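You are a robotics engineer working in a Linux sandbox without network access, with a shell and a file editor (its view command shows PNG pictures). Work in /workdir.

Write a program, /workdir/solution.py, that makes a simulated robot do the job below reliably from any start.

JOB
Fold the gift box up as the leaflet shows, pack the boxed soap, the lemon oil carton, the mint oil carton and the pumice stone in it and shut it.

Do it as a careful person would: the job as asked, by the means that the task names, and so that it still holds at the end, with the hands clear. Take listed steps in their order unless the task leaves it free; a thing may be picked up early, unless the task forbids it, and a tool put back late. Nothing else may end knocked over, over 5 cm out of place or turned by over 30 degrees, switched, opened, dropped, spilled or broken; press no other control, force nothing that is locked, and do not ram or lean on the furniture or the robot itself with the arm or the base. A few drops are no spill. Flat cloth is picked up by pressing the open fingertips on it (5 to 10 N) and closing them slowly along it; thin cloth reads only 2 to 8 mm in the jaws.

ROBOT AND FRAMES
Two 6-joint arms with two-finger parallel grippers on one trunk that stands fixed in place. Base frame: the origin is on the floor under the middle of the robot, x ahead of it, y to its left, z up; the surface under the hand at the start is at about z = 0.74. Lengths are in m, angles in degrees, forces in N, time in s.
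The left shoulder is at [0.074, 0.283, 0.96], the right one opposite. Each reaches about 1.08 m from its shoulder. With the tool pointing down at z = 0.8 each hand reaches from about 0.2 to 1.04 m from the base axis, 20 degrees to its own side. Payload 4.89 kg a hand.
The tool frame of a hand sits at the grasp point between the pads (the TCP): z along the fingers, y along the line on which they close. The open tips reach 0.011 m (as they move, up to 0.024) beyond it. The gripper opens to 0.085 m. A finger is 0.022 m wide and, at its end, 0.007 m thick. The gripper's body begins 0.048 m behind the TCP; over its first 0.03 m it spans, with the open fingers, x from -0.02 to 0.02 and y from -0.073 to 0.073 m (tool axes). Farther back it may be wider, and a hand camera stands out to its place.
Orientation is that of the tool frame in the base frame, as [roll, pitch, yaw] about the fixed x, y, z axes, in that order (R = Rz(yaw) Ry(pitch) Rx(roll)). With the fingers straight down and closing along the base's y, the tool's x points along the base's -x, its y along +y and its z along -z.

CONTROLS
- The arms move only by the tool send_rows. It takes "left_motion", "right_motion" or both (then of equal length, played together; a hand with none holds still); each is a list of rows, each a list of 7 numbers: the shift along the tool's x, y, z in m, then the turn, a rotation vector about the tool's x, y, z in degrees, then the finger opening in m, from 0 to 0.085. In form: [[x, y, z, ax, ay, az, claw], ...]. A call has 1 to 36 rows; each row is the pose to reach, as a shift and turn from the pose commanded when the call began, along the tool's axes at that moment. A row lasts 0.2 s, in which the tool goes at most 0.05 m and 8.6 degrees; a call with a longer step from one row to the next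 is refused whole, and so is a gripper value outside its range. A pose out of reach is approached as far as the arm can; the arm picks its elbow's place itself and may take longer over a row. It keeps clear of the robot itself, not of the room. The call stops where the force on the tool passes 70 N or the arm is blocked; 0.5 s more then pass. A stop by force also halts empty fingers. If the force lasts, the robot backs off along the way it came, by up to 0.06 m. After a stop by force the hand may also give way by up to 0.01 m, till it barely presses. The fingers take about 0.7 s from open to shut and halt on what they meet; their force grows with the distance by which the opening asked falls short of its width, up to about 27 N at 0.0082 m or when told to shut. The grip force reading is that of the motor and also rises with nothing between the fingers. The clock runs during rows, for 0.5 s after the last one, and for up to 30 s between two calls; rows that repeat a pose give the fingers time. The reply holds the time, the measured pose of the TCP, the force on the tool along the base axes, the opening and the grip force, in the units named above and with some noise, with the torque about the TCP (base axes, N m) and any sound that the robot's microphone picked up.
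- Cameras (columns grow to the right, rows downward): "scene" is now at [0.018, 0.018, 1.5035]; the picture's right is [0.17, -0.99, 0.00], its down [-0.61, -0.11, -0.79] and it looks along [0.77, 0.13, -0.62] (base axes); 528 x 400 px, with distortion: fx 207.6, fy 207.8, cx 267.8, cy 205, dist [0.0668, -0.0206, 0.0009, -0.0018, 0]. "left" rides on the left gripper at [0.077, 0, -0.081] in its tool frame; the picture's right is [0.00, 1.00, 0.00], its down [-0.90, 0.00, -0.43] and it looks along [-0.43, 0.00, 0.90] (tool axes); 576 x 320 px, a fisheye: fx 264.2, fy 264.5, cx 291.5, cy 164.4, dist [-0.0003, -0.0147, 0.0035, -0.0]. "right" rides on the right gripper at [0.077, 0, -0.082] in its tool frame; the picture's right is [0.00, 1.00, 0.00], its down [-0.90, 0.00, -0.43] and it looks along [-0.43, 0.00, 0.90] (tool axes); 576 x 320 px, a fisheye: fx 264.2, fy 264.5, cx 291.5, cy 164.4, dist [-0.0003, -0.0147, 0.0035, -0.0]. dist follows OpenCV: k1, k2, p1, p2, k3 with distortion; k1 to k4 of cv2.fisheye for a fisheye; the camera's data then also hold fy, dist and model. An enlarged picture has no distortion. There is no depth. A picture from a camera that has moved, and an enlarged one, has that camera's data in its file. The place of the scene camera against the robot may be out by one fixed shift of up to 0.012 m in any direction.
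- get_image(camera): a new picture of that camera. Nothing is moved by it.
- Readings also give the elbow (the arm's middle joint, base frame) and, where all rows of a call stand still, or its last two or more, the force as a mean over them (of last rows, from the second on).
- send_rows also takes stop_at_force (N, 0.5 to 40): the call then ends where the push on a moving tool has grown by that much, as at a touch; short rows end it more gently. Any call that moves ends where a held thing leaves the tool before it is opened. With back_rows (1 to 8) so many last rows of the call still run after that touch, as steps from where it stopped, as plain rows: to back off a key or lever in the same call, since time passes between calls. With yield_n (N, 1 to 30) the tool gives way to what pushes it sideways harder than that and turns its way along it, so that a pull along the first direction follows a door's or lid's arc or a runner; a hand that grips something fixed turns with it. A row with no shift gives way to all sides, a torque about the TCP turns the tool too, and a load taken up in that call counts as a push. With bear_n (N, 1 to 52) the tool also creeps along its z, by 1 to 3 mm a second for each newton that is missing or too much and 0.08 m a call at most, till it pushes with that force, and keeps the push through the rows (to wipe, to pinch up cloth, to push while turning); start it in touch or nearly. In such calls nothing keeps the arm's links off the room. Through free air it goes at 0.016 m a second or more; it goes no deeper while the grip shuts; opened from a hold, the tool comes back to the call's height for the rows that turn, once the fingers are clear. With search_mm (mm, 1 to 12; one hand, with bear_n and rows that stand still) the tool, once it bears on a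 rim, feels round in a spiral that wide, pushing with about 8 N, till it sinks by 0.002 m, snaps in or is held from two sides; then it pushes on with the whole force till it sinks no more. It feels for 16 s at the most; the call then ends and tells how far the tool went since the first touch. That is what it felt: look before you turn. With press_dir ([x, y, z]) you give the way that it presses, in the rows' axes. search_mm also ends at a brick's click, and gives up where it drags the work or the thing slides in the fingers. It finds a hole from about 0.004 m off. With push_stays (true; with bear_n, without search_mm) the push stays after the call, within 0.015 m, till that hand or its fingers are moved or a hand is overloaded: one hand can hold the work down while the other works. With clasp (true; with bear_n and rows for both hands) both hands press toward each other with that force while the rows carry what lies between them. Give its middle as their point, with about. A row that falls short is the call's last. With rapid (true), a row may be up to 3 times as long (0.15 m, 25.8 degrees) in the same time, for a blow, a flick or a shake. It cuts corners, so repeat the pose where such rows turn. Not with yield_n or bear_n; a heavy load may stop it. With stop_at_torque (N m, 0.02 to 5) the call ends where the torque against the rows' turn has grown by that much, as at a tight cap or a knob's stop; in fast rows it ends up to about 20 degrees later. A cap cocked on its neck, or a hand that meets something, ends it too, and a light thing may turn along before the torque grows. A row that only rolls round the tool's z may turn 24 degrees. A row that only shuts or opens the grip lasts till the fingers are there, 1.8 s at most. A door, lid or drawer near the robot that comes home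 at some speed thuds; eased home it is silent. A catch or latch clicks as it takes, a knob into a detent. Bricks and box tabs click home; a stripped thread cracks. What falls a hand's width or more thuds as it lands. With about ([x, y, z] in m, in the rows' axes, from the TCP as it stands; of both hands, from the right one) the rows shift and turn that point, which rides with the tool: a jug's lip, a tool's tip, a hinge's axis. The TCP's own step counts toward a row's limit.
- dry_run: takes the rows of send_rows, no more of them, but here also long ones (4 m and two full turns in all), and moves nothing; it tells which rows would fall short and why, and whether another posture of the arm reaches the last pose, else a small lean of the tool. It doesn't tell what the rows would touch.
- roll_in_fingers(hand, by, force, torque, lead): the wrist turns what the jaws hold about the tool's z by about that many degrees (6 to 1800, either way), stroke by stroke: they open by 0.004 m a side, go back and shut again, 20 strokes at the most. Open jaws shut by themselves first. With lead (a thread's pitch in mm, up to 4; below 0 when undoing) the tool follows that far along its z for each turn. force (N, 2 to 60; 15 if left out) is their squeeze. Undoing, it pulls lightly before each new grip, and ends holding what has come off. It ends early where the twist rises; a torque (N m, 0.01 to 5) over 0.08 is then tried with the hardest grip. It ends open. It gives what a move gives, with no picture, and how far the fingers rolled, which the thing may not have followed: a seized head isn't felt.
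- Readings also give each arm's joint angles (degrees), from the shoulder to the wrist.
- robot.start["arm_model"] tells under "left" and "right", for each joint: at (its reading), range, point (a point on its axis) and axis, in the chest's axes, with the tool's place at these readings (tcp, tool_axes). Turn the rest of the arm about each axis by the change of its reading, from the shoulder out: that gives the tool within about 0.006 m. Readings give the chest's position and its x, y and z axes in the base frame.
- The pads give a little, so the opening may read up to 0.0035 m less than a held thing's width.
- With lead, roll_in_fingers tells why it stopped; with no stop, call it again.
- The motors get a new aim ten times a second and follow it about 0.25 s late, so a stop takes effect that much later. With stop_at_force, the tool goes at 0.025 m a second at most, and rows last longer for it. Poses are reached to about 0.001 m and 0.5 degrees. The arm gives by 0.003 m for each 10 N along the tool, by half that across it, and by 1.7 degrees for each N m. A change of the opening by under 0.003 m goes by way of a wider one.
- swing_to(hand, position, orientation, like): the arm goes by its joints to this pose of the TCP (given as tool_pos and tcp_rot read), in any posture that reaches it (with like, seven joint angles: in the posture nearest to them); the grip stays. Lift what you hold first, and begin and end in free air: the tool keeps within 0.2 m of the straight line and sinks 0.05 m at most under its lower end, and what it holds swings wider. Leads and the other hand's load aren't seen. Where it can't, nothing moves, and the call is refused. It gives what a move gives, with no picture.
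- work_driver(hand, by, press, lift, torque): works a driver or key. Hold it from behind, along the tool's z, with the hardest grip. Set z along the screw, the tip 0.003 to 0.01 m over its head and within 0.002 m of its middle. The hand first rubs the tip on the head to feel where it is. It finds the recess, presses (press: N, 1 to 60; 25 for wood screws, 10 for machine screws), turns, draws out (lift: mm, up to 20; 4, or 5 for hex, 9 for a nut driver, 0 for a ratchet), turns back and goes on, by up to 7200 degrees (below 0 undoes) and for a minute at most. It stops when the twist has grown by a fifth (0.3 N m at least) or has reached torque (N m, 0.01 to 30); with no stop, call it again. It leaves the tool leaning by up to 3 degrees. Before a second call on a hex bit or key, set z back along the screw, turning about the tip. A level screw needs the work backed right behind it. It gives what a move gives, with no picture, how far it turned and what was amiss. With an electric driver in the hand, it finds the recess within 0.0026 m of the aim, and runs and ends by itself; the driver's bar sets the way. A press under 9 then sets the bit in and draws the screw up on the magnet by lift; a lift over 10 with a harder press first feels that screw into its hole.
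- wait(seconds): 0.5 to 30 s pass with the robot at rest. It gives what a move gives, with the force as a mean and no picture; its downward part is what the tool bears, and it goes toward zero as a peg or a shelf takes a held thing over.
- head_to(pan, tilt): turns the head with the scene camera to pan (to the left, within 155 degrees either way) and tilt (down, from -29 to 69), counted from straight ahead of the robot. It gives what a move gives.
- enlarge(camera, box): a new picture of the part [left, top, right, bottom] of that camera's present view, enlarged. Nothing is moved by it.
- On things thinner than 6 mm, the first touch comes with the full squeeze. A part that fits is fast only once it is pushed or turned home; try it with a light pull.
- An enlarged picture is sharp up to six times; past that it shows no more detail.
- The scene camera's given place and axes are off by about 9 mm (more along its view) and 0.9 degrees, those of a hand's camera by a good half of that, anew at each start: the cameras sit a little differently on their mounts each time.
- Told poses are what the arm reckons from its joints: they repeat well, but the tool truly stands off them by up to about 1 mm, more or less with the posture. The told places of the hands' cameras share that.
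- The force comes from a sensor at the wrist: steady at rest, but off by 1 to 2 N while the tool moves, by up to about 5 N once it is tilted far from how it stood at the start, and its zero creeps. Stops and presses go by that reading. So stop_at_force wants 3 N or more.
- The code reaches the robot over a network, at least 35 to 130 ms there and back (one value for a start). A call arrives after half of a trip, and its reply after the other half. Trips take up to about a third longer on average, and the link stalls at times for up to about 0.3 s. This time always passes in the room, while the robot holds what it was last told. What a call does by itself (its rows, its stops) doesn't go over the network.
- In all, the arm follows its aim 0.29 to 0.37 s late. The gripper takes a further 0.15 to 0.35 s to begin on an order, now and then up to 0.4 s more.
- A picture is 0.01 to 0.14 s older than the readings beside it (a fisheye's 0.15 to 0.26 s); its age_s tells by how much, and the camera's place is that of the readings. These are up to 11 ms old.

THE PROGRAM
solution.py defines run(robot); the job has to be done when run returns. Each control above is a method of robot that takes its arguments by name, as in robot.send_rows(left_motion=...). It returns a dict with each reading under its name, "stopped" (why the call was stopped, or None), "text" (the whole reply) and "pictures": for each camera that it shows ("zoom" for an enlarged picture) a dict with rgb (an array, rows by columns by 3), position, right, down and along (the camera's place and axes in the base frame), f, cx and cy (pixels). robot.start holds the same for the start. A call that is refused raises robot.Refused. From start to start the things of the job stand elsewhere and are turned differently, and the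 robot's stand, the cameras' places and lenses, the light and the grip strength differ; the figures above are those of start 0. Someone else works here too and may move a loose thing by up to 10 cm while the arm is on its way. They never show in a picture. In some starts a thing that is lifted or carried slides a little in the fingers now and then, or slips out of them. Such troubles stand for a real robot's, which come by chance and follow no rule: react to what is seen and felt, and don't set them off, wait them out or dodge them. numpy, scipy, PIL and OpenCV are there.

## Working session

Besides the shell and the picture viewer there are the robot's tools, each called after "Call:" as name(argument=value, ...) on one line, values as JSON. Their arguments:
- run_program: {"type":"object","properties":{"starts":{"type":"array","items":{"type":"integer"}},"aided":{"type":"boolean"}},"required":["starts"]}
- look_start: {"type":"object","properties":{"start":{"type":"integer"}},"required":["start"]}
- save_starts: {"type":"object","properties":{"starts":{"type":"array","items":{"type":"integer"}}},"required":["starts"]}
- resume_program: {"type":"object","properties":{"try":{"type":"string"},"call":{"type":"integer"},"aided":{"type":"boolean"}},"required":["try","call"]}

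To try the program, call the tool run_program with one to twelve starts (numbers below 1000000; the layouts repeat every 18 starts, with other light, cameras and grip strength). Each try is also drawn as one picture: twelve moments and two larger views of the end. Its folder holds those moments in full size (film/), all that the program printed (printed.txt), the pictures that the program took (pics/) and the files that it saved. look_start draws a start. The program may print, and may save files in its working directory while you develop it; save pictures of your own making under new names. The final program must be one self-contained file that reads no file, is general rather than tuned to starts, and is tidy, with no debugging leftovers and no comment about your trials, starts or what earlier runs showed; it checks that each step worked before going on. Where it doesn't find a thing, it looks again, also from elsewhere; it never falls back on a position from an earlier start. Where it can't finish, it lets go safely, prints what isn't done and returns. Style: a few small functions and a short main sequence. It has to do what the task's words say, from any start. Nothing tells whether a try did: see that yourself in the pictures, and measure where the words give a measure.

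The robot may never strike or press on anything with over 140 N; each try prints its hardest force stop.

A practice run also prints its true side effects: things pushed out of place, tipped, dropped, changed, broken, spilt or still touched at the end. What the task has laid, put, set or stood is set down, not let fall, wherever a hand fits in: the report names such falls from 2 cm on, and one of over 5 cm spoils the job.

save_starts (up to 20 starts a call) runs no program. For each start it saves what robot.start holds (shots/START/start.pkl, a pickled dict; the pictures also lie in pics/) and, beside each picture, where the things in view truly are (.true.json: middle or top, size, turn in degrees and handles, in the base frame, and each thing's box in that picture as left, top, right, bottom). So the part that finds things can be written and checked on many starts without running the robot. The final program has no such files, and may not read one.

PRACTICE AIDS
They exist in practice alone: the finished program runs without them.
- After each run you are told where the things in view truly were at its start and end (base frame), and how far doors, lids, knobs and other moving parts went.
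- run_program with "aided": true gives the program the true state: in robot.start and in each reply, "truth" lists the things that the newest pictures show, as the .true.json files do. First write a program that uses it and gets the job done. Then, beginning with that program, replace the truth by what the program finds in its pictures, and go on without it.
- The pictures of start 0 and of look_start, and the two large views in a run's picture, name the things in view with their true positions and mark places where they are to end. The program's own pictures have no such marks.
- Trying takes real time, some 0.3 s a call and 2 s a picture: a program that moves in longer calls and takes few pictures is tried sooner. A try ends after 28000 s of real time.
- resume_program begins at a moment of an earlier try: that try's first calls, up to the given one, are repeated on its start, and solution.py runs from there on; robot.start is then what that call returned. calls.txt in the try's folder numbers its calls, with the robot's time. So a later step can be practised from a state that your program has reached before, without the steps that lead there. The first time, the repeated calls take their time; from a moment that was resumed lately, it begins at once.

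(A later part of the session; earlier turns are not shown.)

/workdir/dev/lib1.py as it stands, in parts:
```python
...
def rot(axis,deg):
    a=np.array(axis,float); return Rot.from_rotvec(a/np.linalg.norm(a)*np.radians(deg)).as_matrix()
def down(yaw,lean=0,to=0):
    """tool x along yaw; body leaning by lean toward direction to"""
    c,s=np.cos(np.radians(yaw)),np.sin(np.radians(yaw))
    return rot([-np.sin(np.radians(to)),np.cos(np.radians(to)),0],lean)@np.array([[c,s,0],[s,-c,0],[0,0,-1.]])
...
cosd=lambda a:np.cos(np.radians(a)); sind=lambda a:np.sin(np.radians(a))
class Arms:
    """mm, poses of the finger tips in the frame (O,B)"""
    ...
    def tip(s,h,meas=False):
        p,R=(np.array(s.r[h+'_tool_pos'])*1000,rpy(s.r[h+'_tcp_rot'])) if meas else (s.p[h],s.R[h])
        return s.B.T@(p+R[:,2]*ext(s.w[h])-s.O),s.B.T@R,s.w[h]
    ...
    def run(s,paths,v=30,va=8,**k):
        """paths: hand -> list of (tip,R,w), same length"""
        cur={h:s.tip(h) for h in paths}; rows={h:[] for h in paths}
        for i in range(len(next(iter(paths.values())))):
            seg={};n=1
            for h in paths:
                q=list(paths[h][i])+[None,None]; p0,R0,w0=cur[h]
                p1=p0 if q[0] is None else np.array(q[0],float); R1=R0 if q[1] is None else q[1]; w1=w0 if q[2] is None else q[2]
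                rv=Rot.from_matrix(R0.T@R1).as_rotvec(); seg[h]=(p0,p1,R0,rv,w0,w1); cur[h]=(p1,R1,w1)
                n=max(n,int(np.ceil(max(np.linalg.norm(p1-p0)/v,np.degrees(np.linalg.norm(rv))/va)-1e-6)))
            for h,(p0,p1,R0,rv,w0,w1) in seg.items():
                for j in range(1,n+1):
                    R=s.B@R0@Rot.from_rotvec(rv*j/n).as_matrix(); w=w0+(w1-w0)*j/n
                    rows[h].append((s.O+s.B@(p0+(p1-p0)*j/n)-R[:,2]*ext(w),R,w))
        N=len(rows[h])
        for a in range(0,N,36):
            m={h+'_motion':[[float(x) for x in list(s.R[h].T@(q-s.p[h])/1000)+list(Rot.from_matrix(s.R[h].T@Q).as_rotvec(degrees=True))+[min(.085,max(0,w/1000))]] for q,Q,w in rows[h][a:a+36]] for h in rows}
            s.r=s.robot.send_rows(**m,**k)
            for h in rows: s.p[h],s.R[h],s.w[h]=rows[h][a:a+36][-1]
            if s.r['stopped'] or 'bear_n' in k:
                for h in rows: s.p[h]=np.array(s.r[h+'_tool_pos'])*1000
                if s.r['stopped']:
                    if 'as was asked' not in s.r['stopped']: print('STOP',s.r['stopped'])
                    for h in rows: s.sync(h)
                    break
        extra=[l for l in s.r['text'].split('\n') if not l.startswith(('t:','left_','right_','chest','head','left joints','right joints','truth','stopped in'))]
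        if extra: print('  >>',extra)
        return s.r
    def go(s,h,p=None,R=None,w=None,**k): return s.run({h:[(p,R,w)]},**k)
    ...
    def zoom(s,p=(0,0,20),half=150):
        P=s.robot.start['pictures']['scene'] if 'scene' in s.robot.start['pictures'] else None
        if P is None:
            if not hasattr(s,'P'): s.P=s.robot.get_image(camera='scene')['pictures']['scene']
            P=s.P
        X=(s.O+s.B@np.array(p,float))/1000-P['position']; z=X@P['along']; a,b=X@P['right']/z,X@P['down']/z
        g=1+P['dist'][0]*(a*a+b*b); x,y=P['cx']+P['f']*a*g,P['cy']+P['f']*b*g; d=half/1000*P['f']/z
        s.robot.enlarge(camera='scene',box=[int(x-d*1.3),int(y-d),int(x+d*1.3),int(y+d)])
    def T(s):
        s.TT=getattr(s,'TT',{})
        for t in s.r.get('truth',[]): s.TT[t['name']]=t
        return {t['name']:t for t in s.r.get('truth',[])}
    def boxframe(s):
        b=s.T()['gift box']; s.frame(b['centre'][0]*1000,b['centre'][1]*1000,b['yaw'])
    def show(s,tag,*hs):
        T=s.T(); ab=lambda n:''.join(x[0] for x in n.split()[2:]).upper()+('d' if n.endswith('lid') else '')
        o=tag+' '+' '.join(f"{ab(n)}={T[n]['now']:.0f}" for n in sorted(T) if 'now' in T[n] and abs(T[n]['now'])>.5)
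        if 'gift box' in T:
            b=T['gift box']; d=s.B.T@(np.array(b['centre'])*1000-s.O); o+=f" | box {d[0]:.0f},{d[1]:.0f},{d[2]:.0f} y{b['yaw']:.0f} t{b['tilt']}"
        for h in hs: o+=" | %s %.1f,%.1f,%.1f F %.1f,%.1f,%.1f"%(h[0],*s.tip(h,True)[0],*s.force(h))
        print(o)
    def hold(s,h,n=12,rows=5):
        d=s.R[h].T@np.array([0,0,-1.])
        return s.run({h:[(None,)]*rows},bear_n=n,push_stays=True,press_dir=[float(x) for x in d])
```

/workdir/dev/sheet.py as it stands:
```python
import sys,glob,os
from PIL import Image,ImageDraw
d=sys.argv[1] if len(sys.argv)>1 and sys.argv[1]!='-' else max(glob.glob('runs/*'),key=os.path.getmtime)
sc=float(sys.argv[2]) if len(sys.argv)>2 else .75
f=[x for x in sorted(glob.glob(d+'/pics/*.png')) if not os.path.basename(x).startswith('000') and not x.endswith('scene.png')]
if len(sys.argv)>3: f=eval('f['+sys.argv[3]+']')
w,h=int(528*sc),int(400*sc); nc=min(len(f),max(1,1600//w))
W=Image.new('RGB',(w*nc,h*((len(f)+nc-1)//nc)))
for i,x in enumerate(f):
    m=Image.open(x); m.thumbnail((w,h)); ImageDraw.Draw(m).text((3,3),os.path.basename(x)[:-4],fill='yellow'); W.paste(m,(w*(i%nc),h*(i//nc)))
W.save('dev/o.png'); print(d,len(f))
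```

Call:
resume_program(try="015_start13", call=58, aided=true)

```text
start 13: the program ran to its end; ended at 194 s after 50 calls; force stops 0; side effects: bath box is still touched; picture: runs/016_start13/film.png
truly, at the start (base frame, m): gift box middle [0.739, 0.205, 0.741], turned -79.0 degrees; boxed soap middle [0.951, -0.003, 0.762], turned -88.0 degrees; gift box inside top [0.74, 0.205, 0.743], turned -79.0 degrees; lemon oil carton middle [0.837, 0.001, 0.764], turned -8.0 degrees; mint oil carton middle [0.833, -0.094, 0.764], turned 3.0 degrees; pumice stone middle [0.948, -0.113, 0.76], turned -12.0 degrees; gift box inner wall middle [0.599, 0.178, 0.741], turned to -0.0 degrees (shut 90.0, open 0.0); gift box wall top middle [0.623, 0.183, 0.741], turned to -0.0 degrees (shut 90.0, open 0.0); gift box left front ear middle [0.624, 0.298, 0.741], turned to -0.0 degrees (shut 90.0, open 0.0); goods board middle [0.89, -0.051, 0.744], turned -92.0 degrees; gift box front wall middle [0.647, 0.187, 0.741], turned to -0.0 degrees (shut 90.0, open 0.0); gift box right front ear middle [0.666, 0.076, 0.741], turned to -0.0 degrees (shut 90.0, open 0.0); gift box right side middle [0.76, 0.094, 0.741], turned to 0.0 degrees (shut 90.0, open 0.0); gift box left side middle [0.717, 0.316, 0.741], turned to 0.0 degrees (shut 90.0, open 0.0); gift box right back ear middle [0.851, 0.111, 0.741], turned to 0.0 degrees (shut 90.0, open 0.0)
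truly, at the end (base frame, m): gift box middle [0.744, 0.204, 0.741], turned -81.0 degrees; boxed soap middle [0.951, -0.003, 0.762], turned -88.0 degrees; gift box inside top [0.746, 0.205, 0.743], turned -81.0 degrees; mint oil carton middle [0.833, -0.094, 0.764], turned 3.0 degrees; pumice stone middle [0.948, -0.113, 0.76], turned -12.0 degrees; gift box left front ear middle [0.672, 0.266, 0.769], turned to 102.4 degrees (shut 90.0, open 0.0); gift box right side middle [0.762, 0.092, 0.742], turned to 0.3 degrees (shut 90.0, open 0.0); gift box left side middle [0.73, 0.301, 0.762], turned to 74.2 degrees (shut 90.0, open 0.0); gift box front wall middle [0.652, 0.19, 0.742], turned to 0.9 degrees (shut 90.0, open 0.0); gift box right front ear middle [0.667, 0.078, 0.742], turned to 0.0 degrees (shut 90.0, open 0.0); gift box back wall middle [0.837, 0.219, 0.742], turned to 0.1 degrees (shut 90.0, open 0.0); gift box wall top middle [0.628, 0.186, 0.742], turned to 1.0 degrees (shut 90.0, open 0.0); gift box right back ear middle [0.853, 0.107, 0.742], turned to 1.3 degrees (shut 90.0, open 0.0); gift box inner wall middle [0.603, 0.183, 0.743], turned to 0.8 degrees (shut 90.0, open 0.0); gift box left back ear middle [0.82, 0.318, 0.761], turned to -8.2 degrees (shut 90.0, open 0.0); gift box lid middle [0.924, 0.232, 0.742], turned to -0.2 degrees (shut 90.0, open 0.0)
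truly, parts that move: gift box inner wall turns from 90 (shut) to 0 (open) degrees: -0 at the start, -0 to 0.9 on the way, 0.8 at the end; gift box wall top turns from 90 (shut) to 0 (open) degrees: -0 at the start, -0 to 5.9 on the way, 1 at the end; gift box left front ear turns from 90 (shut) to 0 (open) degrees: -0 at the start, -24.4 to 172.1 on the way, 102.4 at the end; gift box front wall turns from 90 (shut) to 0 (open) degrees: -0 at the start, -8.3 to 1 on the way, 0.9 at the end; gift box right front ear turns from 90 (shut) to 0 (open) degrees: -0 at the start, -0 to -0 on the way, 0 at the end; gift box right side turns from 90 (shut) to 0 (open) degrees: 0 at the start, 0 to 0.3 on the way, 0.3 at the end; gift box left side turns from 90 (shut) to 0 (open) degrees: 0 at the start, 0 to 145 on the way, 74.2 at the end; gift box right back ear turns from 90 (shut) to 0 (open) degrees: 0 at the start, 0 to 1.9 on the way, 1.3 at the end
s LBE=-8 LFE=-8 LS=82 | box 0,0,1 y-79 t0 | l -151.6,-0.4,4.2 F -0.0,0.5,0.0 | r 39.4,0.4,8.8 F 7.6,-2.5,20.9
-95,-105 LBE=-8 LFE=10 LS=88 | box 0,0,1 y-79 t0 | l -138.1,-104.9,21.1 F -1.1,0.3,-0.6
-75,-100 FW=-1 LBE=-8 LFE=32 LS=95 WT=1 | box 0,0,2 y-79 t0 | l -119.8,-101.5,20.5 F -7.9,-2.7,0.6
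-62,-85 BW=2 FW=-8 IW=1 LBE=-8 LFE=33 LS=105 RBE=2 WT=6 | box 2,7,4 y-81 t2 | l -106.7,-89.3,19.8 F -9.6,-14.0,1.6
-58,-65 FW=1 IW=1 LBE=-8 LFE=20 LS=90 RBE=1 WT=1 | box 2,6,1 y-81 t0 | l -99.9,-65.6,21.0 F -0.6,-1.7,3.1
-60,-45 FW=1 IW=1 LBE=-8 LFE=15 LS=82 RBE=1 WT=1 | box 2,6,1 y-81 t0 | l -102.7,-45.1,20.5 F 0.4,0.3,-0.4
45 FW=1 IW=1 LBE=-8 LFE=15 LS=82 RBE=1 WT=1 | box 2,5,1 y-81 t0 | l -93.0,-35.1,20.3 F -0.2,0.2,-0.9
w30 29.6 0.1 FW=1 IW=1 LBE=-8 LFE=15 LS=82 RBE=1 WT=1 | box 2,5,1 y-81 t0 | l -93.1,-35.7,19.7 F -0.1,0.0,-0.5
   rel FW=1 IW=1 LBE=-8 LFE=14 LS=82 RBE=1 WT=1 | box 1,5,1 y-81 t0
w20 20.1 0.4 FW=1 IW=1 LBE=-8 LFE=163 LS=77 RBE=1 WT=1 | box 1,5,1 y-81 t0 | l -93.4,-34.6,20.4 F 0.1,-0.0,0.2
   rel FW=1 IW=1 LBE=-8 LFE=92 LS=72 RBE=1 WT=1 | box 1,4,1 y-81 t0
w12 11.6 0.3 FW=1 IW=1 LBE=-8 LFE=171 LS=84 RBE=1 WT=1 | box 1,4,1 y-81 t0 | l -93.0,-35.0,20.4 F -0.4,-0.2,-0.2
   rel FW=1 IW=1 LBE=-8 LFE=100 LS=74 RBE=1 WT=1 | box 1,4,1 y-81 t0
w0 8.5 43.0 FW=1 IW=1 LBE=-8 LFE=172 LS=89 RBE=1 WT=1 | box -0,4,1 y-81 t0 | l -91.7,-35.8,20.2 F 4.1,-2.5,0.2
   rel FW=1 IW=1 LBE=-8 LFE=102 LS=74 RBE=1 WT=1 | box -0,3,1 y-81 t0
```

```bash
cd /workdir
cat > dev/ops1.py <<'E'

Z=np.array([0,0,1.])
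def lift(A,h,o,az,Lp,y0=0):
    """o hinge point, az outward direction; returns to-box function"""
    F=rot(Z,az); o=np.array(o,float)
    W=lambda p,R,w=40:(o+F@np.array(p,float),F@R,w)
    x0=Lp+11+9; R0=rot(Z,4)@down(0)
    A.run({h:[W((x0,0,90),R0),W((x0,0,7),R0)]})
    A.run({h:[W((x0,0,-4),R0)]},stop_at_force=3,v=3)
    z=A.tip(h)[0][2]+.7; A.run({h:[W((x0,0,z),R0)]})
    A.run({h:[W((x0-16,0,z),R0)]},stop_at_force=3,v=1.5); A.show('edge',h)
    e=(F.T@(A.tip(h)[0]-o))[0]-11-26*sind(4)
    def pose(x,zz,roll,yaw,lean,side):
        R=rot([0,1,0],lean)@rot(Z,yaw)@rot([1,0,0],roll)@down(0)
        return W(np.array([x,side*26,zz])-R@np.array([-11,-26*side,0]),R)
    drop=lambda t:Lp-np.sqrt(Lp**2-t*t)
    P=[pose(e-3.5,z,0,4,0,1)]*2+[pose(e-4-drop(t),z+t,np.degrees(t/52),4,0,1) for t in (2.5,5,7.5,10)]
    P+=[pose(e-4-drop(10)+k,z+10,11,y,0,1) for y,k in((2,0),(0,0),(-2,1),(-4,3))]
    A.run({h:P}); A.show('over',h)
    return W,e,z
def raise_side(A,h,s):
    Lp=43.3
    W,e,z=lift(A,h,(s*91.5,0,0),90-90*s,Lp)
    x0=e-Lp
    def pose(a,r,lean,k):
        R=rot([0,1,0],lean)@rot(Z,-4*k)@rot([1,0,0],11*k)@down(0)
        if a<=60: c=np.array([x0+r*cosd(a),-26,z+r*sind(a)])-R@np.array([-11,26,-9])
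        else: c=np.array([x0+r*cosd(a),-26,z+1.4+r*sind(a)])-R@np.array([-11,26,0])
        return W(c,R)
    A.run({h:[pose(a,Lp-3.5+(a-16)/20,min(25,a-12),min(1,(60-a)/20)) for a in (16,20,24,28,32,36,40,45,50,55,60)]}); A.show('60',h)
    A.run({h:[pose(a,34,25,0) for a in range(62,135,8)]}); A.show('135',h)
    A.run({h:[pose(a,34,25,0) for a in (120,105,90,75,62)]+[W((60,0,50),down(0,25,0),0)]}); A.show('rel',h)
def fold_ear(A,h,s,t):
    """s side, t=-1 front, +1 back"""
    az=90-90*s
    def pose(u,v,z,lean): return ((s*u,t*v,z),down(az,lean,az),0)
    A.run({h:[pose(135,110,70,25),pose(125,110,12,25)]})
    for i,q in enumerate([(100,110,12,25),(82,108,12,22),(66,98,12,15),(55,80,12,8),(54,58,12,4),(62,40,12,0),(72,32,12,0),(76,32,12,0)]):
        A.run({h:[pose(*q)]},v=5); A.show(f' {q}',h)
    A.run({h:[pose(60,35,14,0),pose(45,55,14,0),pose(45,80,14,0),pose(45,80,70,0)]},v=10); A.show('rel')
E
cat dev/lib1.py dev/ops1.py > solution.py; cat >> solution.py <<'E'
def run(robot):
    A=Arms(robot); A.boxframe()
    A.run({L:[((0,40,60),down(-90),85),((0,40,6),)]})
    A.hold(L,8); A.show('press',L)
    p=A.tip(L)[0]; tgt=A.B.T@(np.array([700+40,225,740])-A.O); tgt[2]=p[2]
    A.run({L:[(tgt,down(-101))]},v=4,va=1.5,bear_n=8); A.show('drag',L)
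    A.go(L,A.tip(L)[0]+[0,0,80]); A.boxframe(); print(A.O,A.T()['gift box'])
    for s,h,g in((-1,L,Rr),(1,Rr,L)):
        az=90+90*s; lean=30 if g==Rr else 20
        A.run({h:[((s*165,0,120),down(az+180),40)],g:[((-s*25,0,120),down(az,lean,az),0)]})
        A.go(g,(-s*25,0,12)); A.hold(g,22); A.show('hold',g)
        raise_side(A,h,s); A.zoom()
        fold_ear(A,h,s,-1); fold_ear(A,h,s,1); A.zoom()
        A.run({h:[((s*100,80,120),)],g:[((-s*25,0,120),)]})
E
```

```text
(no output)
```

Call:
run_program(starts=[13], aided=true)

```text
start 13: the program ran to its end; ended at 134 s after 72 calls; force stops 0; side effects: none; picture: runs/017_start13/film.png
truly, at the start (base frame, m): gift box middle [0.739, 0.205, 0.741], turned -79.0 degrees; boxed soap middle [0.951, -0.003, 0.762], turned -88.0 degrees; gift box inside top [0.74, 0.205, 0.743], turned -79.0 degrees; lemon oil carton middle [0.837, 0.001, 0.764], turned -8.0 degrees; mint oil carton middle [0.833, -0.094, 0.764], turned 3.0 degrees; pumice stone middle [0.948, -0.113, 0.76], turned -12.0 degrees; gift box inner wall middle [0.599, 0.178, 0.741], turned to -0.0 degrees (shut 90.0, open 0.0); gift box wall top middle [0.623, 0.183, 0.741], turned to -0.0 degrees (shut 90.0, open 0.0); gift box left front ear middle [0.624, 0.298, 0.741], turned to -0.0 degrees (shut 90.0, open 0.0); goods board middle [0.89, -0.051, 0.744], turned -92.0 degrees; gift box front wall middle [0.647, 0.187, 0.741], turned to -0.0 degrees (shut 90.0, open 0.0); gift box right front ear middle [0.666, 0.076, 0.741], turned to -0.0 degrees (shut 90.0, open 0.0); gift box right side middle [0.76, 0.094, 0.741], turned to 0.0 degrees (shut 90.0, open 0.0); gift box left side middle [0.717, 0.316, 0.741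], turned to 0.0 degrees (shut 90.0, open 0.0); gift box right back ear middle [0.851, 0.111, 0.741], turned to 0.0 degrees (shut 90.0, open 0.0)
truly, at the end (base frame, m): gift box middle [0.708, 0.193, 0.741], turned -89.0 degrees; boxed soap middle [0.951, -0.003, 0.762], turned -88.0 degrees; gift box inside top [0.71, 0.193, 0.743], turned -89.0 degrees; lemon oil carton middle [0.837, 0.001, 0.764], turned -8.0 degrees; mint oil carton middle [0.833, -0.094, 0.764], turned 3.0 degrees; pumice stone middle [0.948, -0.113, 0.76], turned -12.0 degrees; gift box right back ear middle [0.778, 0.108, 0.774], turned to 90.1 degrees (shut 90.0, open 0.0); gift box right side middle [0.71, 0.088, 0.758], turned to 50.7 degrees (shut 90.0, open 0.0); gift box back wall middle [0.802, 0.194, 0.741], turned to 0.0 degrees (shut 90.0, open 0.0); gift box left front ear middle [0.638, 0.276, 0.775], turned to 88.3 degrees (shut 90.0, open 0.0); gift box left side middle [0.707, 0.298, 0.758], turned to 51.4 degrees (shut 90.0, open 0.0); gift box left back ear middle [0.778, 0.28, 0.773], turned to 84.9 degrees (shut 90.0, open 0.0); gift box right front ear middle [0.642, 0.108, 0.775], turned to 90.4 degrees (shut 90.0, open 0.0); gift box right lid wing middle [0.894, 0.093, 0.742], turned to 0.0 degrees (shut 90.0, open 0.0); gift box lid middle [0.89, 0.196, 0.741], turned to -0.0 degrees (shut 90.0, open 0.0); gift box front wall middle [0.615, 0.192, 0.742], turned to 0.0 degrees (shut 90.0, open 0.0)
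truly, parts that move: gift box inner wall turns from 90 (shut) to 0 (open) degrees: -0 at the start, -0 to -0 on the way, -0 at the end; gift box wall top turns from 90 (shut) to 0 (open) degrees: -0 at the start, -0 to -0 on the way, -0 at the end; gift box left front ear turns from 90 (shut) to 0 (open) degrees: -0 at the start, -0 to 168 on the way, 88.3 at the end; gift box front wall turns from 90 (shut) to 0 (open) degrees: -0 at the start, -0 to -0 on the way, 0 at the end; gift box right front ear turns from 90 (shut) to 0 (open) degrees: -0 at the start, -0 to 167.1 on the way, 90.4 at the end; gift box right side turns from 90 (shut) to 0 (open) degrees: 0 at the start, 0 to 130.9 on the way, 50.7 at the end; gift box left side turns from 90 (shut) to 0 (open) degrees: 0 at the start, 0 to 131.8 on the way, 51.4 at the end; gift box right back ear turns from 90 (shut) to 0 (open) degrees: 0 at the start, 0 to 170.1 on the way, 90.1 at the end
8 F 0.1,-5.7,21.8
edge LBE=85 LFE=88 LS=51 | box 0,1,1 y-87 t0 | r 147.4,-1.4,0.6 F 0.4,-0.5,-1.0
over LBE=85 LFE=88 LS=51 RS=10 | box -1,2,1 y-86 t0 | r 145.6,0.5,4.8 F 10.4,-0.4,-0.5
60 LBE=85 LFE=88 LS=51 RS=58 | box -2,3,1 y-86 t0 | r 119.8,0.3,23.9 F 6.9,0.9,-1.0
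135 LBE=85 LFE=88 LS=51 RS=131 | box -2,3,1 y-86 t0 | r 79.0,-0.2,22.8 F 5.2,-0.8,1.0
rel LBE=85 LFE=88 LS=51 RS=66 | box -1,3,1 y-86 t0 | r 150.8,0.5,49.6 F 2.3,-0.4,-1.7
 (100, 110, 12, 25) LBE=85 LFE=88 LS=51 RFE=12 RS=66 | box -1,3,1 y-86 t0 | r 100.4,-109.8,11.8 F 3.1,0.0,-0.7
 (82, 108, 12, 22) LBE=85 LFE=88 LS=51 RFE=32 RS=69 | box -1,3,1 y-86 t0 | r 82.9,-108.8,11.6 F 3.0,-0.4,-1.3
 (66, 98, 12, 15) LBE=85 LFE=88 LS=51 RFE=60 RS=77 | box -1,3,1 y-86 t0 | r 66.3,-97.9,12.1 F 2.8,-0.9,-0.3
 (55, 80, 12, 8) LBE=85 LFE=88 LS=51 RFE=88 RS=77 | box -1,3,1 y-86 t0 | r 55.5,-80.9,11.7 F 1.7,-1.3,-0.6
 (54, 58, 12, 4) LBE=85 LFE=88 LS=51 RFE=119 RS=70 | box -1,3,1 y-86 t0 | r 53.6,-58.8,11.9 F 0.9,-1.9,-0.1
 (62, 40, 12, 0) LBE=85 LFE=88 LS=51 RFE=144 RS=60 | box -1,3,1 y-86 t0 | r 61.7,-40.3,11.3 F 0.2,-1.6,-0.4
 (72, 32, 12, 0) LBE=85 LFE=88 LS=51 RFE=160 RS=45 | box -1,3,1 y-86 t0 | r 72.0,-32.1,11.4 F -1.3,-1.5,-2.6
 (76, 32, 12, 0) LBE=85 LFE=88 LS=51 RFE=167 RS=50 | box -1,3,1 y-86 t0 | r 75.8,-32.2,11.3 F -0.2,-1.4,0.1
rel LBE=85 LFE=88 LS=51 RFE=90 RS=51 | box -1,3,1 y-86 t0
 (100, 110, 12, 25) LBE=85 LFE=88 LS=51 RBE=12 RFE=90 RS=65 | box -1,3,1 y-86 t0 | r 99.3,110.2,10.6 F 3.4,0.1,-0.9
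 (82, 108, 12, 22) LBE=85 LFE=88 LS=51 RBE=39 RS=71 | box -1,3,1 y-86 t0 | r 81.3,108.2,10.7 F 2.9,0.3,-0.1
 (66, 98, 12, 15) LBE=85 LFE=88 LS=51 RBE=71 RFE=90 RS=79 | box -1,3,1 y-86 t0 | r 64.8,97.8,10.6 F 1.6,0.2,-1.7
 (55, 80, 12, 8) LBE=85 LFE=88 LS=51 RBE=103 RFE=90 RS=77 | box -1,3,1 y-86 t0 | r 53.9,79.8,10.7 F 0.8,0.4,0.3
 (54, 58, 12, 4) LBE=85 LFE=88 LS=51 RBE=130 RFE=90 RS=67 | box -1,3,1 y-86 t0 | r 53.1,57.9,10.5 F 0.4,0.4,-0.7
 (62, 40, 12, 0) LBE=85 LFE=88 LS=51 RBE=151 RFE=90 RS=59 | box -1,3,1 y-86 t0 | r 61.2,39.6,10.8 F -0.0,-0.6,-0.5
 (72, 32, 12, 0) LBE=85 LFE=88 LS=51 RBE=164 RFE=90 RS=47 | box -1,3,1 y-86 t0 | r 70.9,31.9,10.6 F -1.1,-0.2,-1.5
 (76, 32, 12, 0) LBE=85 LFE=88 LS=51 RBE=170 RFE=90 RS=48 | box -1,3,1 y-86 t0 | r 75.6,32.3,10.9 F -0.2,-0.8,-0.4
  >> ['right hand out of reach, approached as far as the arm can: row 6 (row 6: joint 3 at its end (1 is at the shoulder); short by 0.005 m and 0.0 degrees)']
rel LBE=85 LFE=88 LS=51 RBE=109 RFE=90 RS=49 | box -1,3,1 y-86 t0
```

```bash
cd /workdir; head -12 runs/017_start13/printed.txt | cut -c1-200; python3 dev/sheet.py runs/017_start13 .75
```

```text
press  | box 0,0,1 y-79 t0 | l 0.4,39.7,2.6 F -1.4,-1.7,8.2
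drag  | box -20,-31,1 y-87 t0 | l -18.8,7.0,2.2 F 1.4,3.1,7.0
[705. 219. 740.] {'name': 'gift box', 'centre': [0.705, 0.219, 0.742], 'size': [0.183, 0.143, 0.003], 'yaw': -87.0, 'tilt': 0, 'foot_top_z': [0.74, 0.743]}
hold  | box 0,0,1 y-87 t0 | r 24.7,0.3,7.9 F 6.0,-6.3,21.7
edge  | box 0,0,1 y-87 t0 | l -147.0,0.0,0.7 F -1.4,0.4,0.5
over LS=12 | box 1,1,1 y-87 t0 | l -145.1,0.7,5.0 F -10.4,2.7,-2.2
60 LS=59 | box 1,1,1 y-87 t0 | l -120.1,0.6,24.3 F -5.8,1.1,0.0
135 LS=132 | box 1,1,1 y-87 t0 | l -78.9,0.5,23.0 F -4.0,1.1,1.3
rel LS=66 | box 1,1,1 y-87 t0 | l -151.4,0.0,50.2 F 0.0,0.2,-0.1
 (100, 110, 12, 25) LFE=12 LS=66 | box 1,1,1 y-87 t0 | l -99.8,-109.4,12.3 F -1.4,0.8,-0.5
 (82, 108, 12, 22) LFE=37 LS=70 | box 1,1,1 y-87 t0 | l -81.5,-107.5,12.2 F -1.2,-0.5,-0.7
 (66, 98, 12, 15) LFE=66 LS=78 | box 1,1,1 y-87 t0 | l -65.6,-97.1,12.5 F -1.2,-0.1,-0.5
runs/017_start13 4
```

View /workdir/dev/o.png

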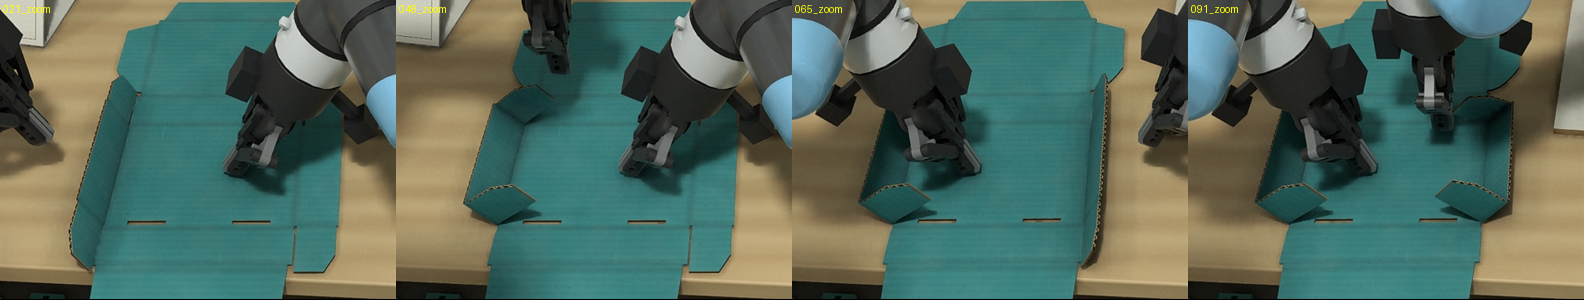

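```bash
cd /workdir
cat > dev/ops2.py <<'E'

def fold_ear(A,h,s,t,flip=0):
    """s side, t=-1 front, +1 back; (u,v) of the inner finger's pad face"""
    az=90-90*s; yaw=-90+flip
    def pose(u,v,z,lean,w=0): return ((s*(u+w/2),t*v,z),down(yaw,lean,az),w)
    A.run({h:[pose(135,110,70,25),pose(125,110,12,25)]})
    A.run({h:[pose(*q) for q in [(100,110,12,25),(82,108,12,22),(66,100,12,12),(62,92,14,0)]]},v=6); A.show(' p1',h)
    for q in [(62,90,15,0,46),(62,60,15,0,46),(66,36,15,0,42),(80,36,15,0,20),(87,36,15,0,8)]:
        A.run({h:[pose(*q)]+[(None,)]*3},v=5); A.show(f' {q} %.1f'%(A.r[h+'_width']*1000),h)
    A.run({h:[pose(66,36,15,0,44)]*4+[pose(66,36,75,0,44)]},v=10); A.show('rel')
def fold_front(A,h):
    Lp=92
    W,e,z=lift(A,h,(0,-71.6,0),-90,Lp)
    x0=e-Lp
    def pose(a,r,lean,k):
        R=rot([0,1,0],lean)@rot(Z,-4*k)@rot([1,0,0],11*k)@down(0)
        return W(np.array([x0+r*cosd(a),-26,z+r*sind(a)])-R@np.array([-11,26,-9]),R)
    A.run({h:[pose(a,Lp-3.5-(a-6)/6,min(30,(a-6)*1.5),min(1,(40-a)/15)) for a in (8,10,13,16,19,22,26,30,35,40)]}); A.show('40',h); A.zoom((0,-60,30),120)
    for a in (55,70,85,95):
        A.run({h:[pose(a,80,30,0)]},v=6); A.show(f'{a}',h)
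    A.zoom((0,-60,30),120)
    return W,x0
E
sed -i 's/range(62,135,8)/range(62,143,8)/' dev/ops1.py
cat dev/lib1.py dev/ops1.py dev/ops2.py > solution.py; cat >> solution.py <<'E'
def run(robot):
    A=Arms(robot); A.boxframe()
    A.run({L:[((0,40,60),down(-90),85),((0,40,6),)]})
    A.hold(L,8)
    p=A.tip(L)[0]; tgt=A.B.T@(np.array([700+40,215,740])-A.O); tgt[2]=p[2]
    A.run({L:[(tgt,down(-101))]},v=4,va=1.5,bear_n=8)
    A.go(L,A.tip(L)[0]+[0,0,80]); A.boxframe()
    for s,h,g in((-1,L,Rr),(1,Rr,L)):
        az=90+90*s; lean=30 if g==Rr else 25
        A.run({h:[((s*165,0,120),down(az+180),40)],g:[((-s*35,0,120),down(az,lean,az),0)]})
        A.go(g,(-s*35,0,12)); A.hold(g,22)
        raise_side(A,h,s)
        fold_ear(A,h,s,-1); fold_ear(A,h,s,1); A.zoom()
        A.run({h:[((s*100,0,120),)],g:[((-s*35,0,120),)]})
    A.run({L:[((0,-180,120),down(-90),40)],Rr:[((20,30,120),down(0,30,0),0)]})
    A.go(Rr,(20,30,12)); A.hold(Rr,22)
    fold_front(A,L)
E
```

```text
(no output)
```

Call:
run_program(starts=[13], aided=true)

```text
start 13: the program ran to its end; ended at 170 s after 77 calls; force stops 1, the hardest at 70 N; side effects: bath box is still touched; bath box inner is still touched; picture: runs/018_start13/film.png
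truly, at the start (base frame, m): gift box middle [0.739, 0.205, 0.741], turned -79.0 degrees; boxed soap middle [0.951, -0.003, 0.762], turned -88.0 degrees; gift box inside top [0.74, 0.205, 0.743], turned -79.0 degrees; lemon oil carton middle [0.837, 0.001, 0.764], turned -8.0 degrees; mint oil carton middle [0.833, -0.094, 0.764], turned 3.0 degrees; pumice stone middle [0.948, -0.113, 0.76], turned -12.0 degrees; gift box inner wall middle [0.599, 0.178, 0.741], turned to -0.0 degrees (shut 90.0, open 0.0); gift box wall top middle [0.623, 0.183, 0.741], turned to -0.0 degrees (shut 90.0, open 0.0); gift box left front ear middle [0.624, 0.298, 0.741], turned to -0.0 degrees (shut 90.0, open 0.0); goods board middle [0.89, -0.051, 0.744], turned -92.0 degrees; gift box front wall middle [0.647, 0.187, 0.741], turned to -0.0 degrees (shut 90.0, open 0.0); gift box right front ear middle [0.666, 0.076, 0.741], turned to -0.0 degrees (shut 90.0, open 0.0); gift box right side middle [0.76, 0.094, 0.741], turned to 0.0 degrees (shut 90.0, open 0.0); gift box left side middle [0.717, 0.316, 0.741], turned to 0.0 degrees (shut 90.0, open 0.0); gift box right back ear middle [0.851, 0.111, 0.741], turned to 0.0 degrees (shut 90.0, open 0.0)
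truly, at the end (base frame, m): gift box middle [0.712, 0.209, 0.741], turned -87.0 degrees; boxed soap middle [0.951, -0.003, 0.762], turned -88.0 degrees; gift box inside top [0.714, 0.209, 0.743], turned -87.0 degrees; mint oil carton middle [0.833, -0.094, 0.764], turned 3.0 degrees; gift box inner wall middle [0.653, 0.206, 0.811], turned to 4.5 degrees (shut 90.0, open 0.0); gift box wall top middle [0.646, 0.206, 0.788], turned to 5.7 degrees (shut 90.0, open 0.0); gift box front wall middle [0.643, 0.206, 0.763], turned to 96.5 degrees (shut 90.0, open 0.0); gift box right back ear middle [0.782, 0.135, 0.771], turned to 95.6 degrees (shut 90.0, open 0.0); gift box right side middle [0.717, 0.109, 0.761], turned to 67.4 degrees (shut 90.0, open 0.0); gift box back wall middle [0.805, 0.214, 0.741], turned to 0.1 degrees (shut 90.0, open 0.0); gift box left front ear middle [0.647, 0.283, 0.772], turned to 105.2 degrees (shut 90.0, open 0.0); gift box right front ear middle [0.655, 0.13, 0.771], turned to 106.7 degrees (shut 90.0, open 0.0); gift box left back ear middle [0.774, 0.291, 0.771], turned to 95.4 degrees (shut 90.0, open 0.0); gift box left side middle [0.707, 0.31, 0.761], turned to 65.2 degrees (shut 90.0, open 0.0); gift box lid middle [0.893, 0.218, 0.742], turned to -0.1 degrees (shut 90.0, open 0.0); gift box right lid wing middle [0.901, 0.115, 0.742], turned to 0.1 degrees (shut 90.0, open 0.0)
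truly, parts that move: gift box inner wall turns from 90 (shut) to 0 (open) degrees: -0 at the start, -0 to 10 on the way, 4.5 at the end; gift box wall top turns from 90 (shut) to 0 (open) degrees: -0 at the start, -0 to 11.3 on the way, 5.7 at the end; gift box left front ear turns from 90 (shut) to 0 (open) degrees: -0 at the start, -4.6 to 172 on the way, 105.2 at the end; gift box front wall turns from 90 (shut) to 0 (open) degrees: -0 at the start, -0 to 96.5 on the way, 96.5 at the end; gift box right front ear turns from 90 (shut) to 0 (open) degrees: -0 at the start, -2.9 to 172 on the way, 106.7 at the end; gift box right side turns from 90 (shut) to 0 (open) degrees: 0 at the start, 0 to 136.3 on the way, 67.4 at the end; gift box left side turns from 90 (shut) to 0 (open) degrees: 0 at the start, 0 to 137.3 on the way, 65.2 at the end; gift box right back ear turns from 90 (shut) to 0 (open) degrees: 0 at the start, -2.9 to 172 on the way, 95.6 at the end
6 LFE=94 LS=65 RBE=74 RS=76 | box -1,4,1 y-87 t0 | r 64.1,95.9,12.3 F 1.0,0.0,-0.4
 (62, 90, 15, 0, 46) 46.2 LBE=96 LFE=94 LS=65 RBE=78 RS=69 | box -1,4,1 y-87 t0 | r 86.9,93.9,10.6 F 0.7,-0.3,-0.9
 (62, 60, 15, 0, 46) 46.2 LBE=96 LFE=94 LS=65 RBE=125 RFE=95 RS=65 | box -1,4,1 y-87 t0 | r 87.3,63.9,11.2 F 1.0,-0.7,-0.4
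 (66, 36, 15, 0, 42) 42.5 LBE=96 LFE=94 LS=65 RBE=149 RFE=95 RS=61 | box -1,4,1 y-87 t0 | r 88.7,40.0,10.5 F 0.4,0.5,-0.4
STOP stopped in row 4 (left hand): the force on the tool passed its limit at 70 N (the readings are from after the stop); the commanded pose is now the measured one
  >> ['stops so far: 1, the hardest at 70 N']
 (80, 36, 15, 0, 20) 20.4 LBE=96 LFE=94 LS=65 RBE=170 RFE=95 RS=70 | box -1,4,1 y-86 t0 | r 92.4,39.1,6.4 F 1.3,0.0,-1.5
  >> ['stops so far: 1, the hardest at 70 N']
 (87, 36, 15, 0, 8) 9.5 BW=1 LBE=96 LFE=94 LS=65 RBE=172 RFE=95 RS=87 | box 3,3,5 y-87 t2 | r 91.1,35.4,14.5 F 1.6,0.8,-2.8
  >> ['stops so far: 1, the hardest at 70 N']
rel LBE=95 LFE=94 LS=65 RBE=96 RFE=95 RS=67 | box 2,3,1 y-87 t0
  >> ['stops so far: 1, the hardest at 70 N']
  >> ['stops so far: 1, the hardest at 70 N']
  >> ['stops so far: 1, the hardest at 70 N']
  >> ['stops so far: 1, the hardest at 70 N']
  >> ['stops so far: 1, the hardest at 70 N']
  >> ['stops so far: 1, the hardest at 70 N']
  >> ['stops so far: 1, the hardest at 70 N']
  >> ['stops so far: 1, the hardest at 70 N']
edge LBE=95 LFE=94 LS=65 RBE=96 RFE=95 RS=67 | box 2,4,1 y-87 t0 | l -1.1,-171.5,-3.6 F -0.2,0.2,-0.1
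  >> ['stops so far: 1, the hardest at 70 N']
over FW=4 IW=1 LBE=95 LFE=94 LS=65 RBE=96 RFE=95 RS=67 WT=2 | box 2,6,1 y-87 t0 | l -0.4,-169.0,0.3 F -1.3,-7.4,-0.5
  >> ['stops so far: 1, the hardest at 70 N']
40 FW=29 IW=10 LBE=95 LFE=94 LS=65 RBE=96 RFE=95 RS=67 WT=11 | box 2,6,1 y-87 t0 | l -0.3,-136.3,36.5 F -1.4,-2.3,-0.5
  >> ['stops so far: 1, the hardest at 70 N']
55 FW=48 IW=6 LBE=95 LFE=94 LS=65 RBE=96 RFE=95 RS=67 WT=8 | box 2,6,1 y-87 t0 | l 0.0,-118.3,48.9 F -0.5,-1.7,-1.1
  >> ['stops so far: 1, the hardest at 70 N']
70 FW=66 IW=5 LBE=95 LFE=94 LS=65 RBE=96 RFE=95 RS=67 WT=7 | box 2,6,1 y-87 t0 | l 0.4,-99.3,58.9 F -1.2,-1.3,-0.4
  >> ['stops so far: 1, the hardest at 70 N']
85 FW=85 IW=5 LBE=95 LFE=94 LS=65 RBE=96 RFE=95 RS=67 WT=6 | box 2,6,1 y-87 t0 | l 0.3,-79.1,63.2 F -0.9,-1.8,-0.9
  >> ['stops so far: 1, the hardest at 70 N']
95 FW=96 IW=4 LBE=95 LFE=105 LS=65 RBE=96 RFE=107 RS=67 WT=6 | box 2,6,1 y-87 t0 | l 0.4,-65.1,62.5 F -0.7,-2.2,-0.5
```

```bash
cd /workdir; sed -i "s/'truth','stopped in'/'truth','stopped in','stops so far'/" dev/lib1.py; python3 dev/sheet.py runs/018_start13 .75; head -9 runs/018_start13/printed.txt | cut -c1-120
```

```text
runs/018_start13 4
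edge  | box -1,0,1 y-87 t0 | l -147.4,-0.1,0.3 F -1.8,1.1,0.6
over LS=12 | box 0,0,1 y-87 t0 | l -146.2,0.6,4.9 F -10.5,1.4,-1.4
60 LS=60 | box 0,1,1 y-87 t0 | l -119.7,0.2,24.3 F -4.0,2.4,-0.6
135 LBE=-4 LFE=-5 LS=137 | box 0,1,1 y-87 t0 | l -77.0,0.1,20.3 F -7.3,-1.0,4.4
rel LBE=-1 LFE=-1 LS=69 | box 0,1,1 y-87 t0 | l -151.6,1.0,49.7 F -0.3,0.3,-0.3
 p1 LBE=-1 LFE=76 LS=78 | box 0,1,1 y-87 t0 | l -61.5,-91.3,14.5 F -1.0,0.1,-0.2
 (62, 90, 15, 0, 46) 45.9 LBE=-1 LFE=80 LS=69 | box 0,1,1 y-87 t0 | l -85.2,-88.8,14.9 F -0.2,-0.2,0.3
 (62, 60, 15, 0, 46) 45.9 LBE=-1 LFE=122 LS=68 | box 0,1,1 y-87 t0 | l -84.8,-59.4,14.5 F -0.9,-1.0,-1.6
 (66, 36, 15, 0, 42) 42.2 LBE=-1 LFE=147 LS=68 | box 0,3,1 y-88 t0 | l -87.2,-35.1,13.7 F -0.8,-1.5,-2.4
```

View /workdir/dev/o.png

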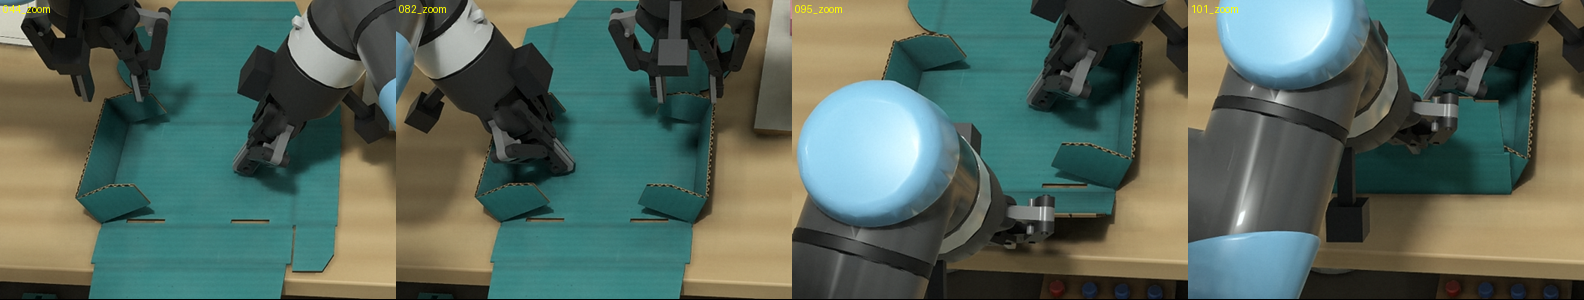

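```bash
cd /workdir; sed -n 52,62p runs/018_start13/calls.txt; cat dev/lib1.py > solution.py; cat >> solution.py <<'E'
def run(robot):
    A=Arms(robot); A.boxframe(); A.w[L]=0; A.w[Rr]=42; A.show('s',L,Rr); print(A.r['right_joint angles'],A.r['left_joint angles'])
    robot.get_image(camera='scene'); A.zoom((0,0,150),300)
    p=A.tip(Rr)[0]
    for w,du in ((36,1),(30,2),(25,2.5),(20,3)):
        A.go(Rr,p+[du,0,0],None,w); A.show(str(w),L,Rr)
    A.zoom((0,0,20),120)
E
```

```text
52 123.9 s send_rows
53 126.2 s send_rows
54 129.7 s send_rows
55 132.1 s send_rows
56 134.6 s send_rows
57 136.9 s send_rows
58 138.4 s send_rows
59 140.1 s send_rows
60 143.7 s send_rows
61 143.8 s enlarge
62 145.4 s send_rows
```

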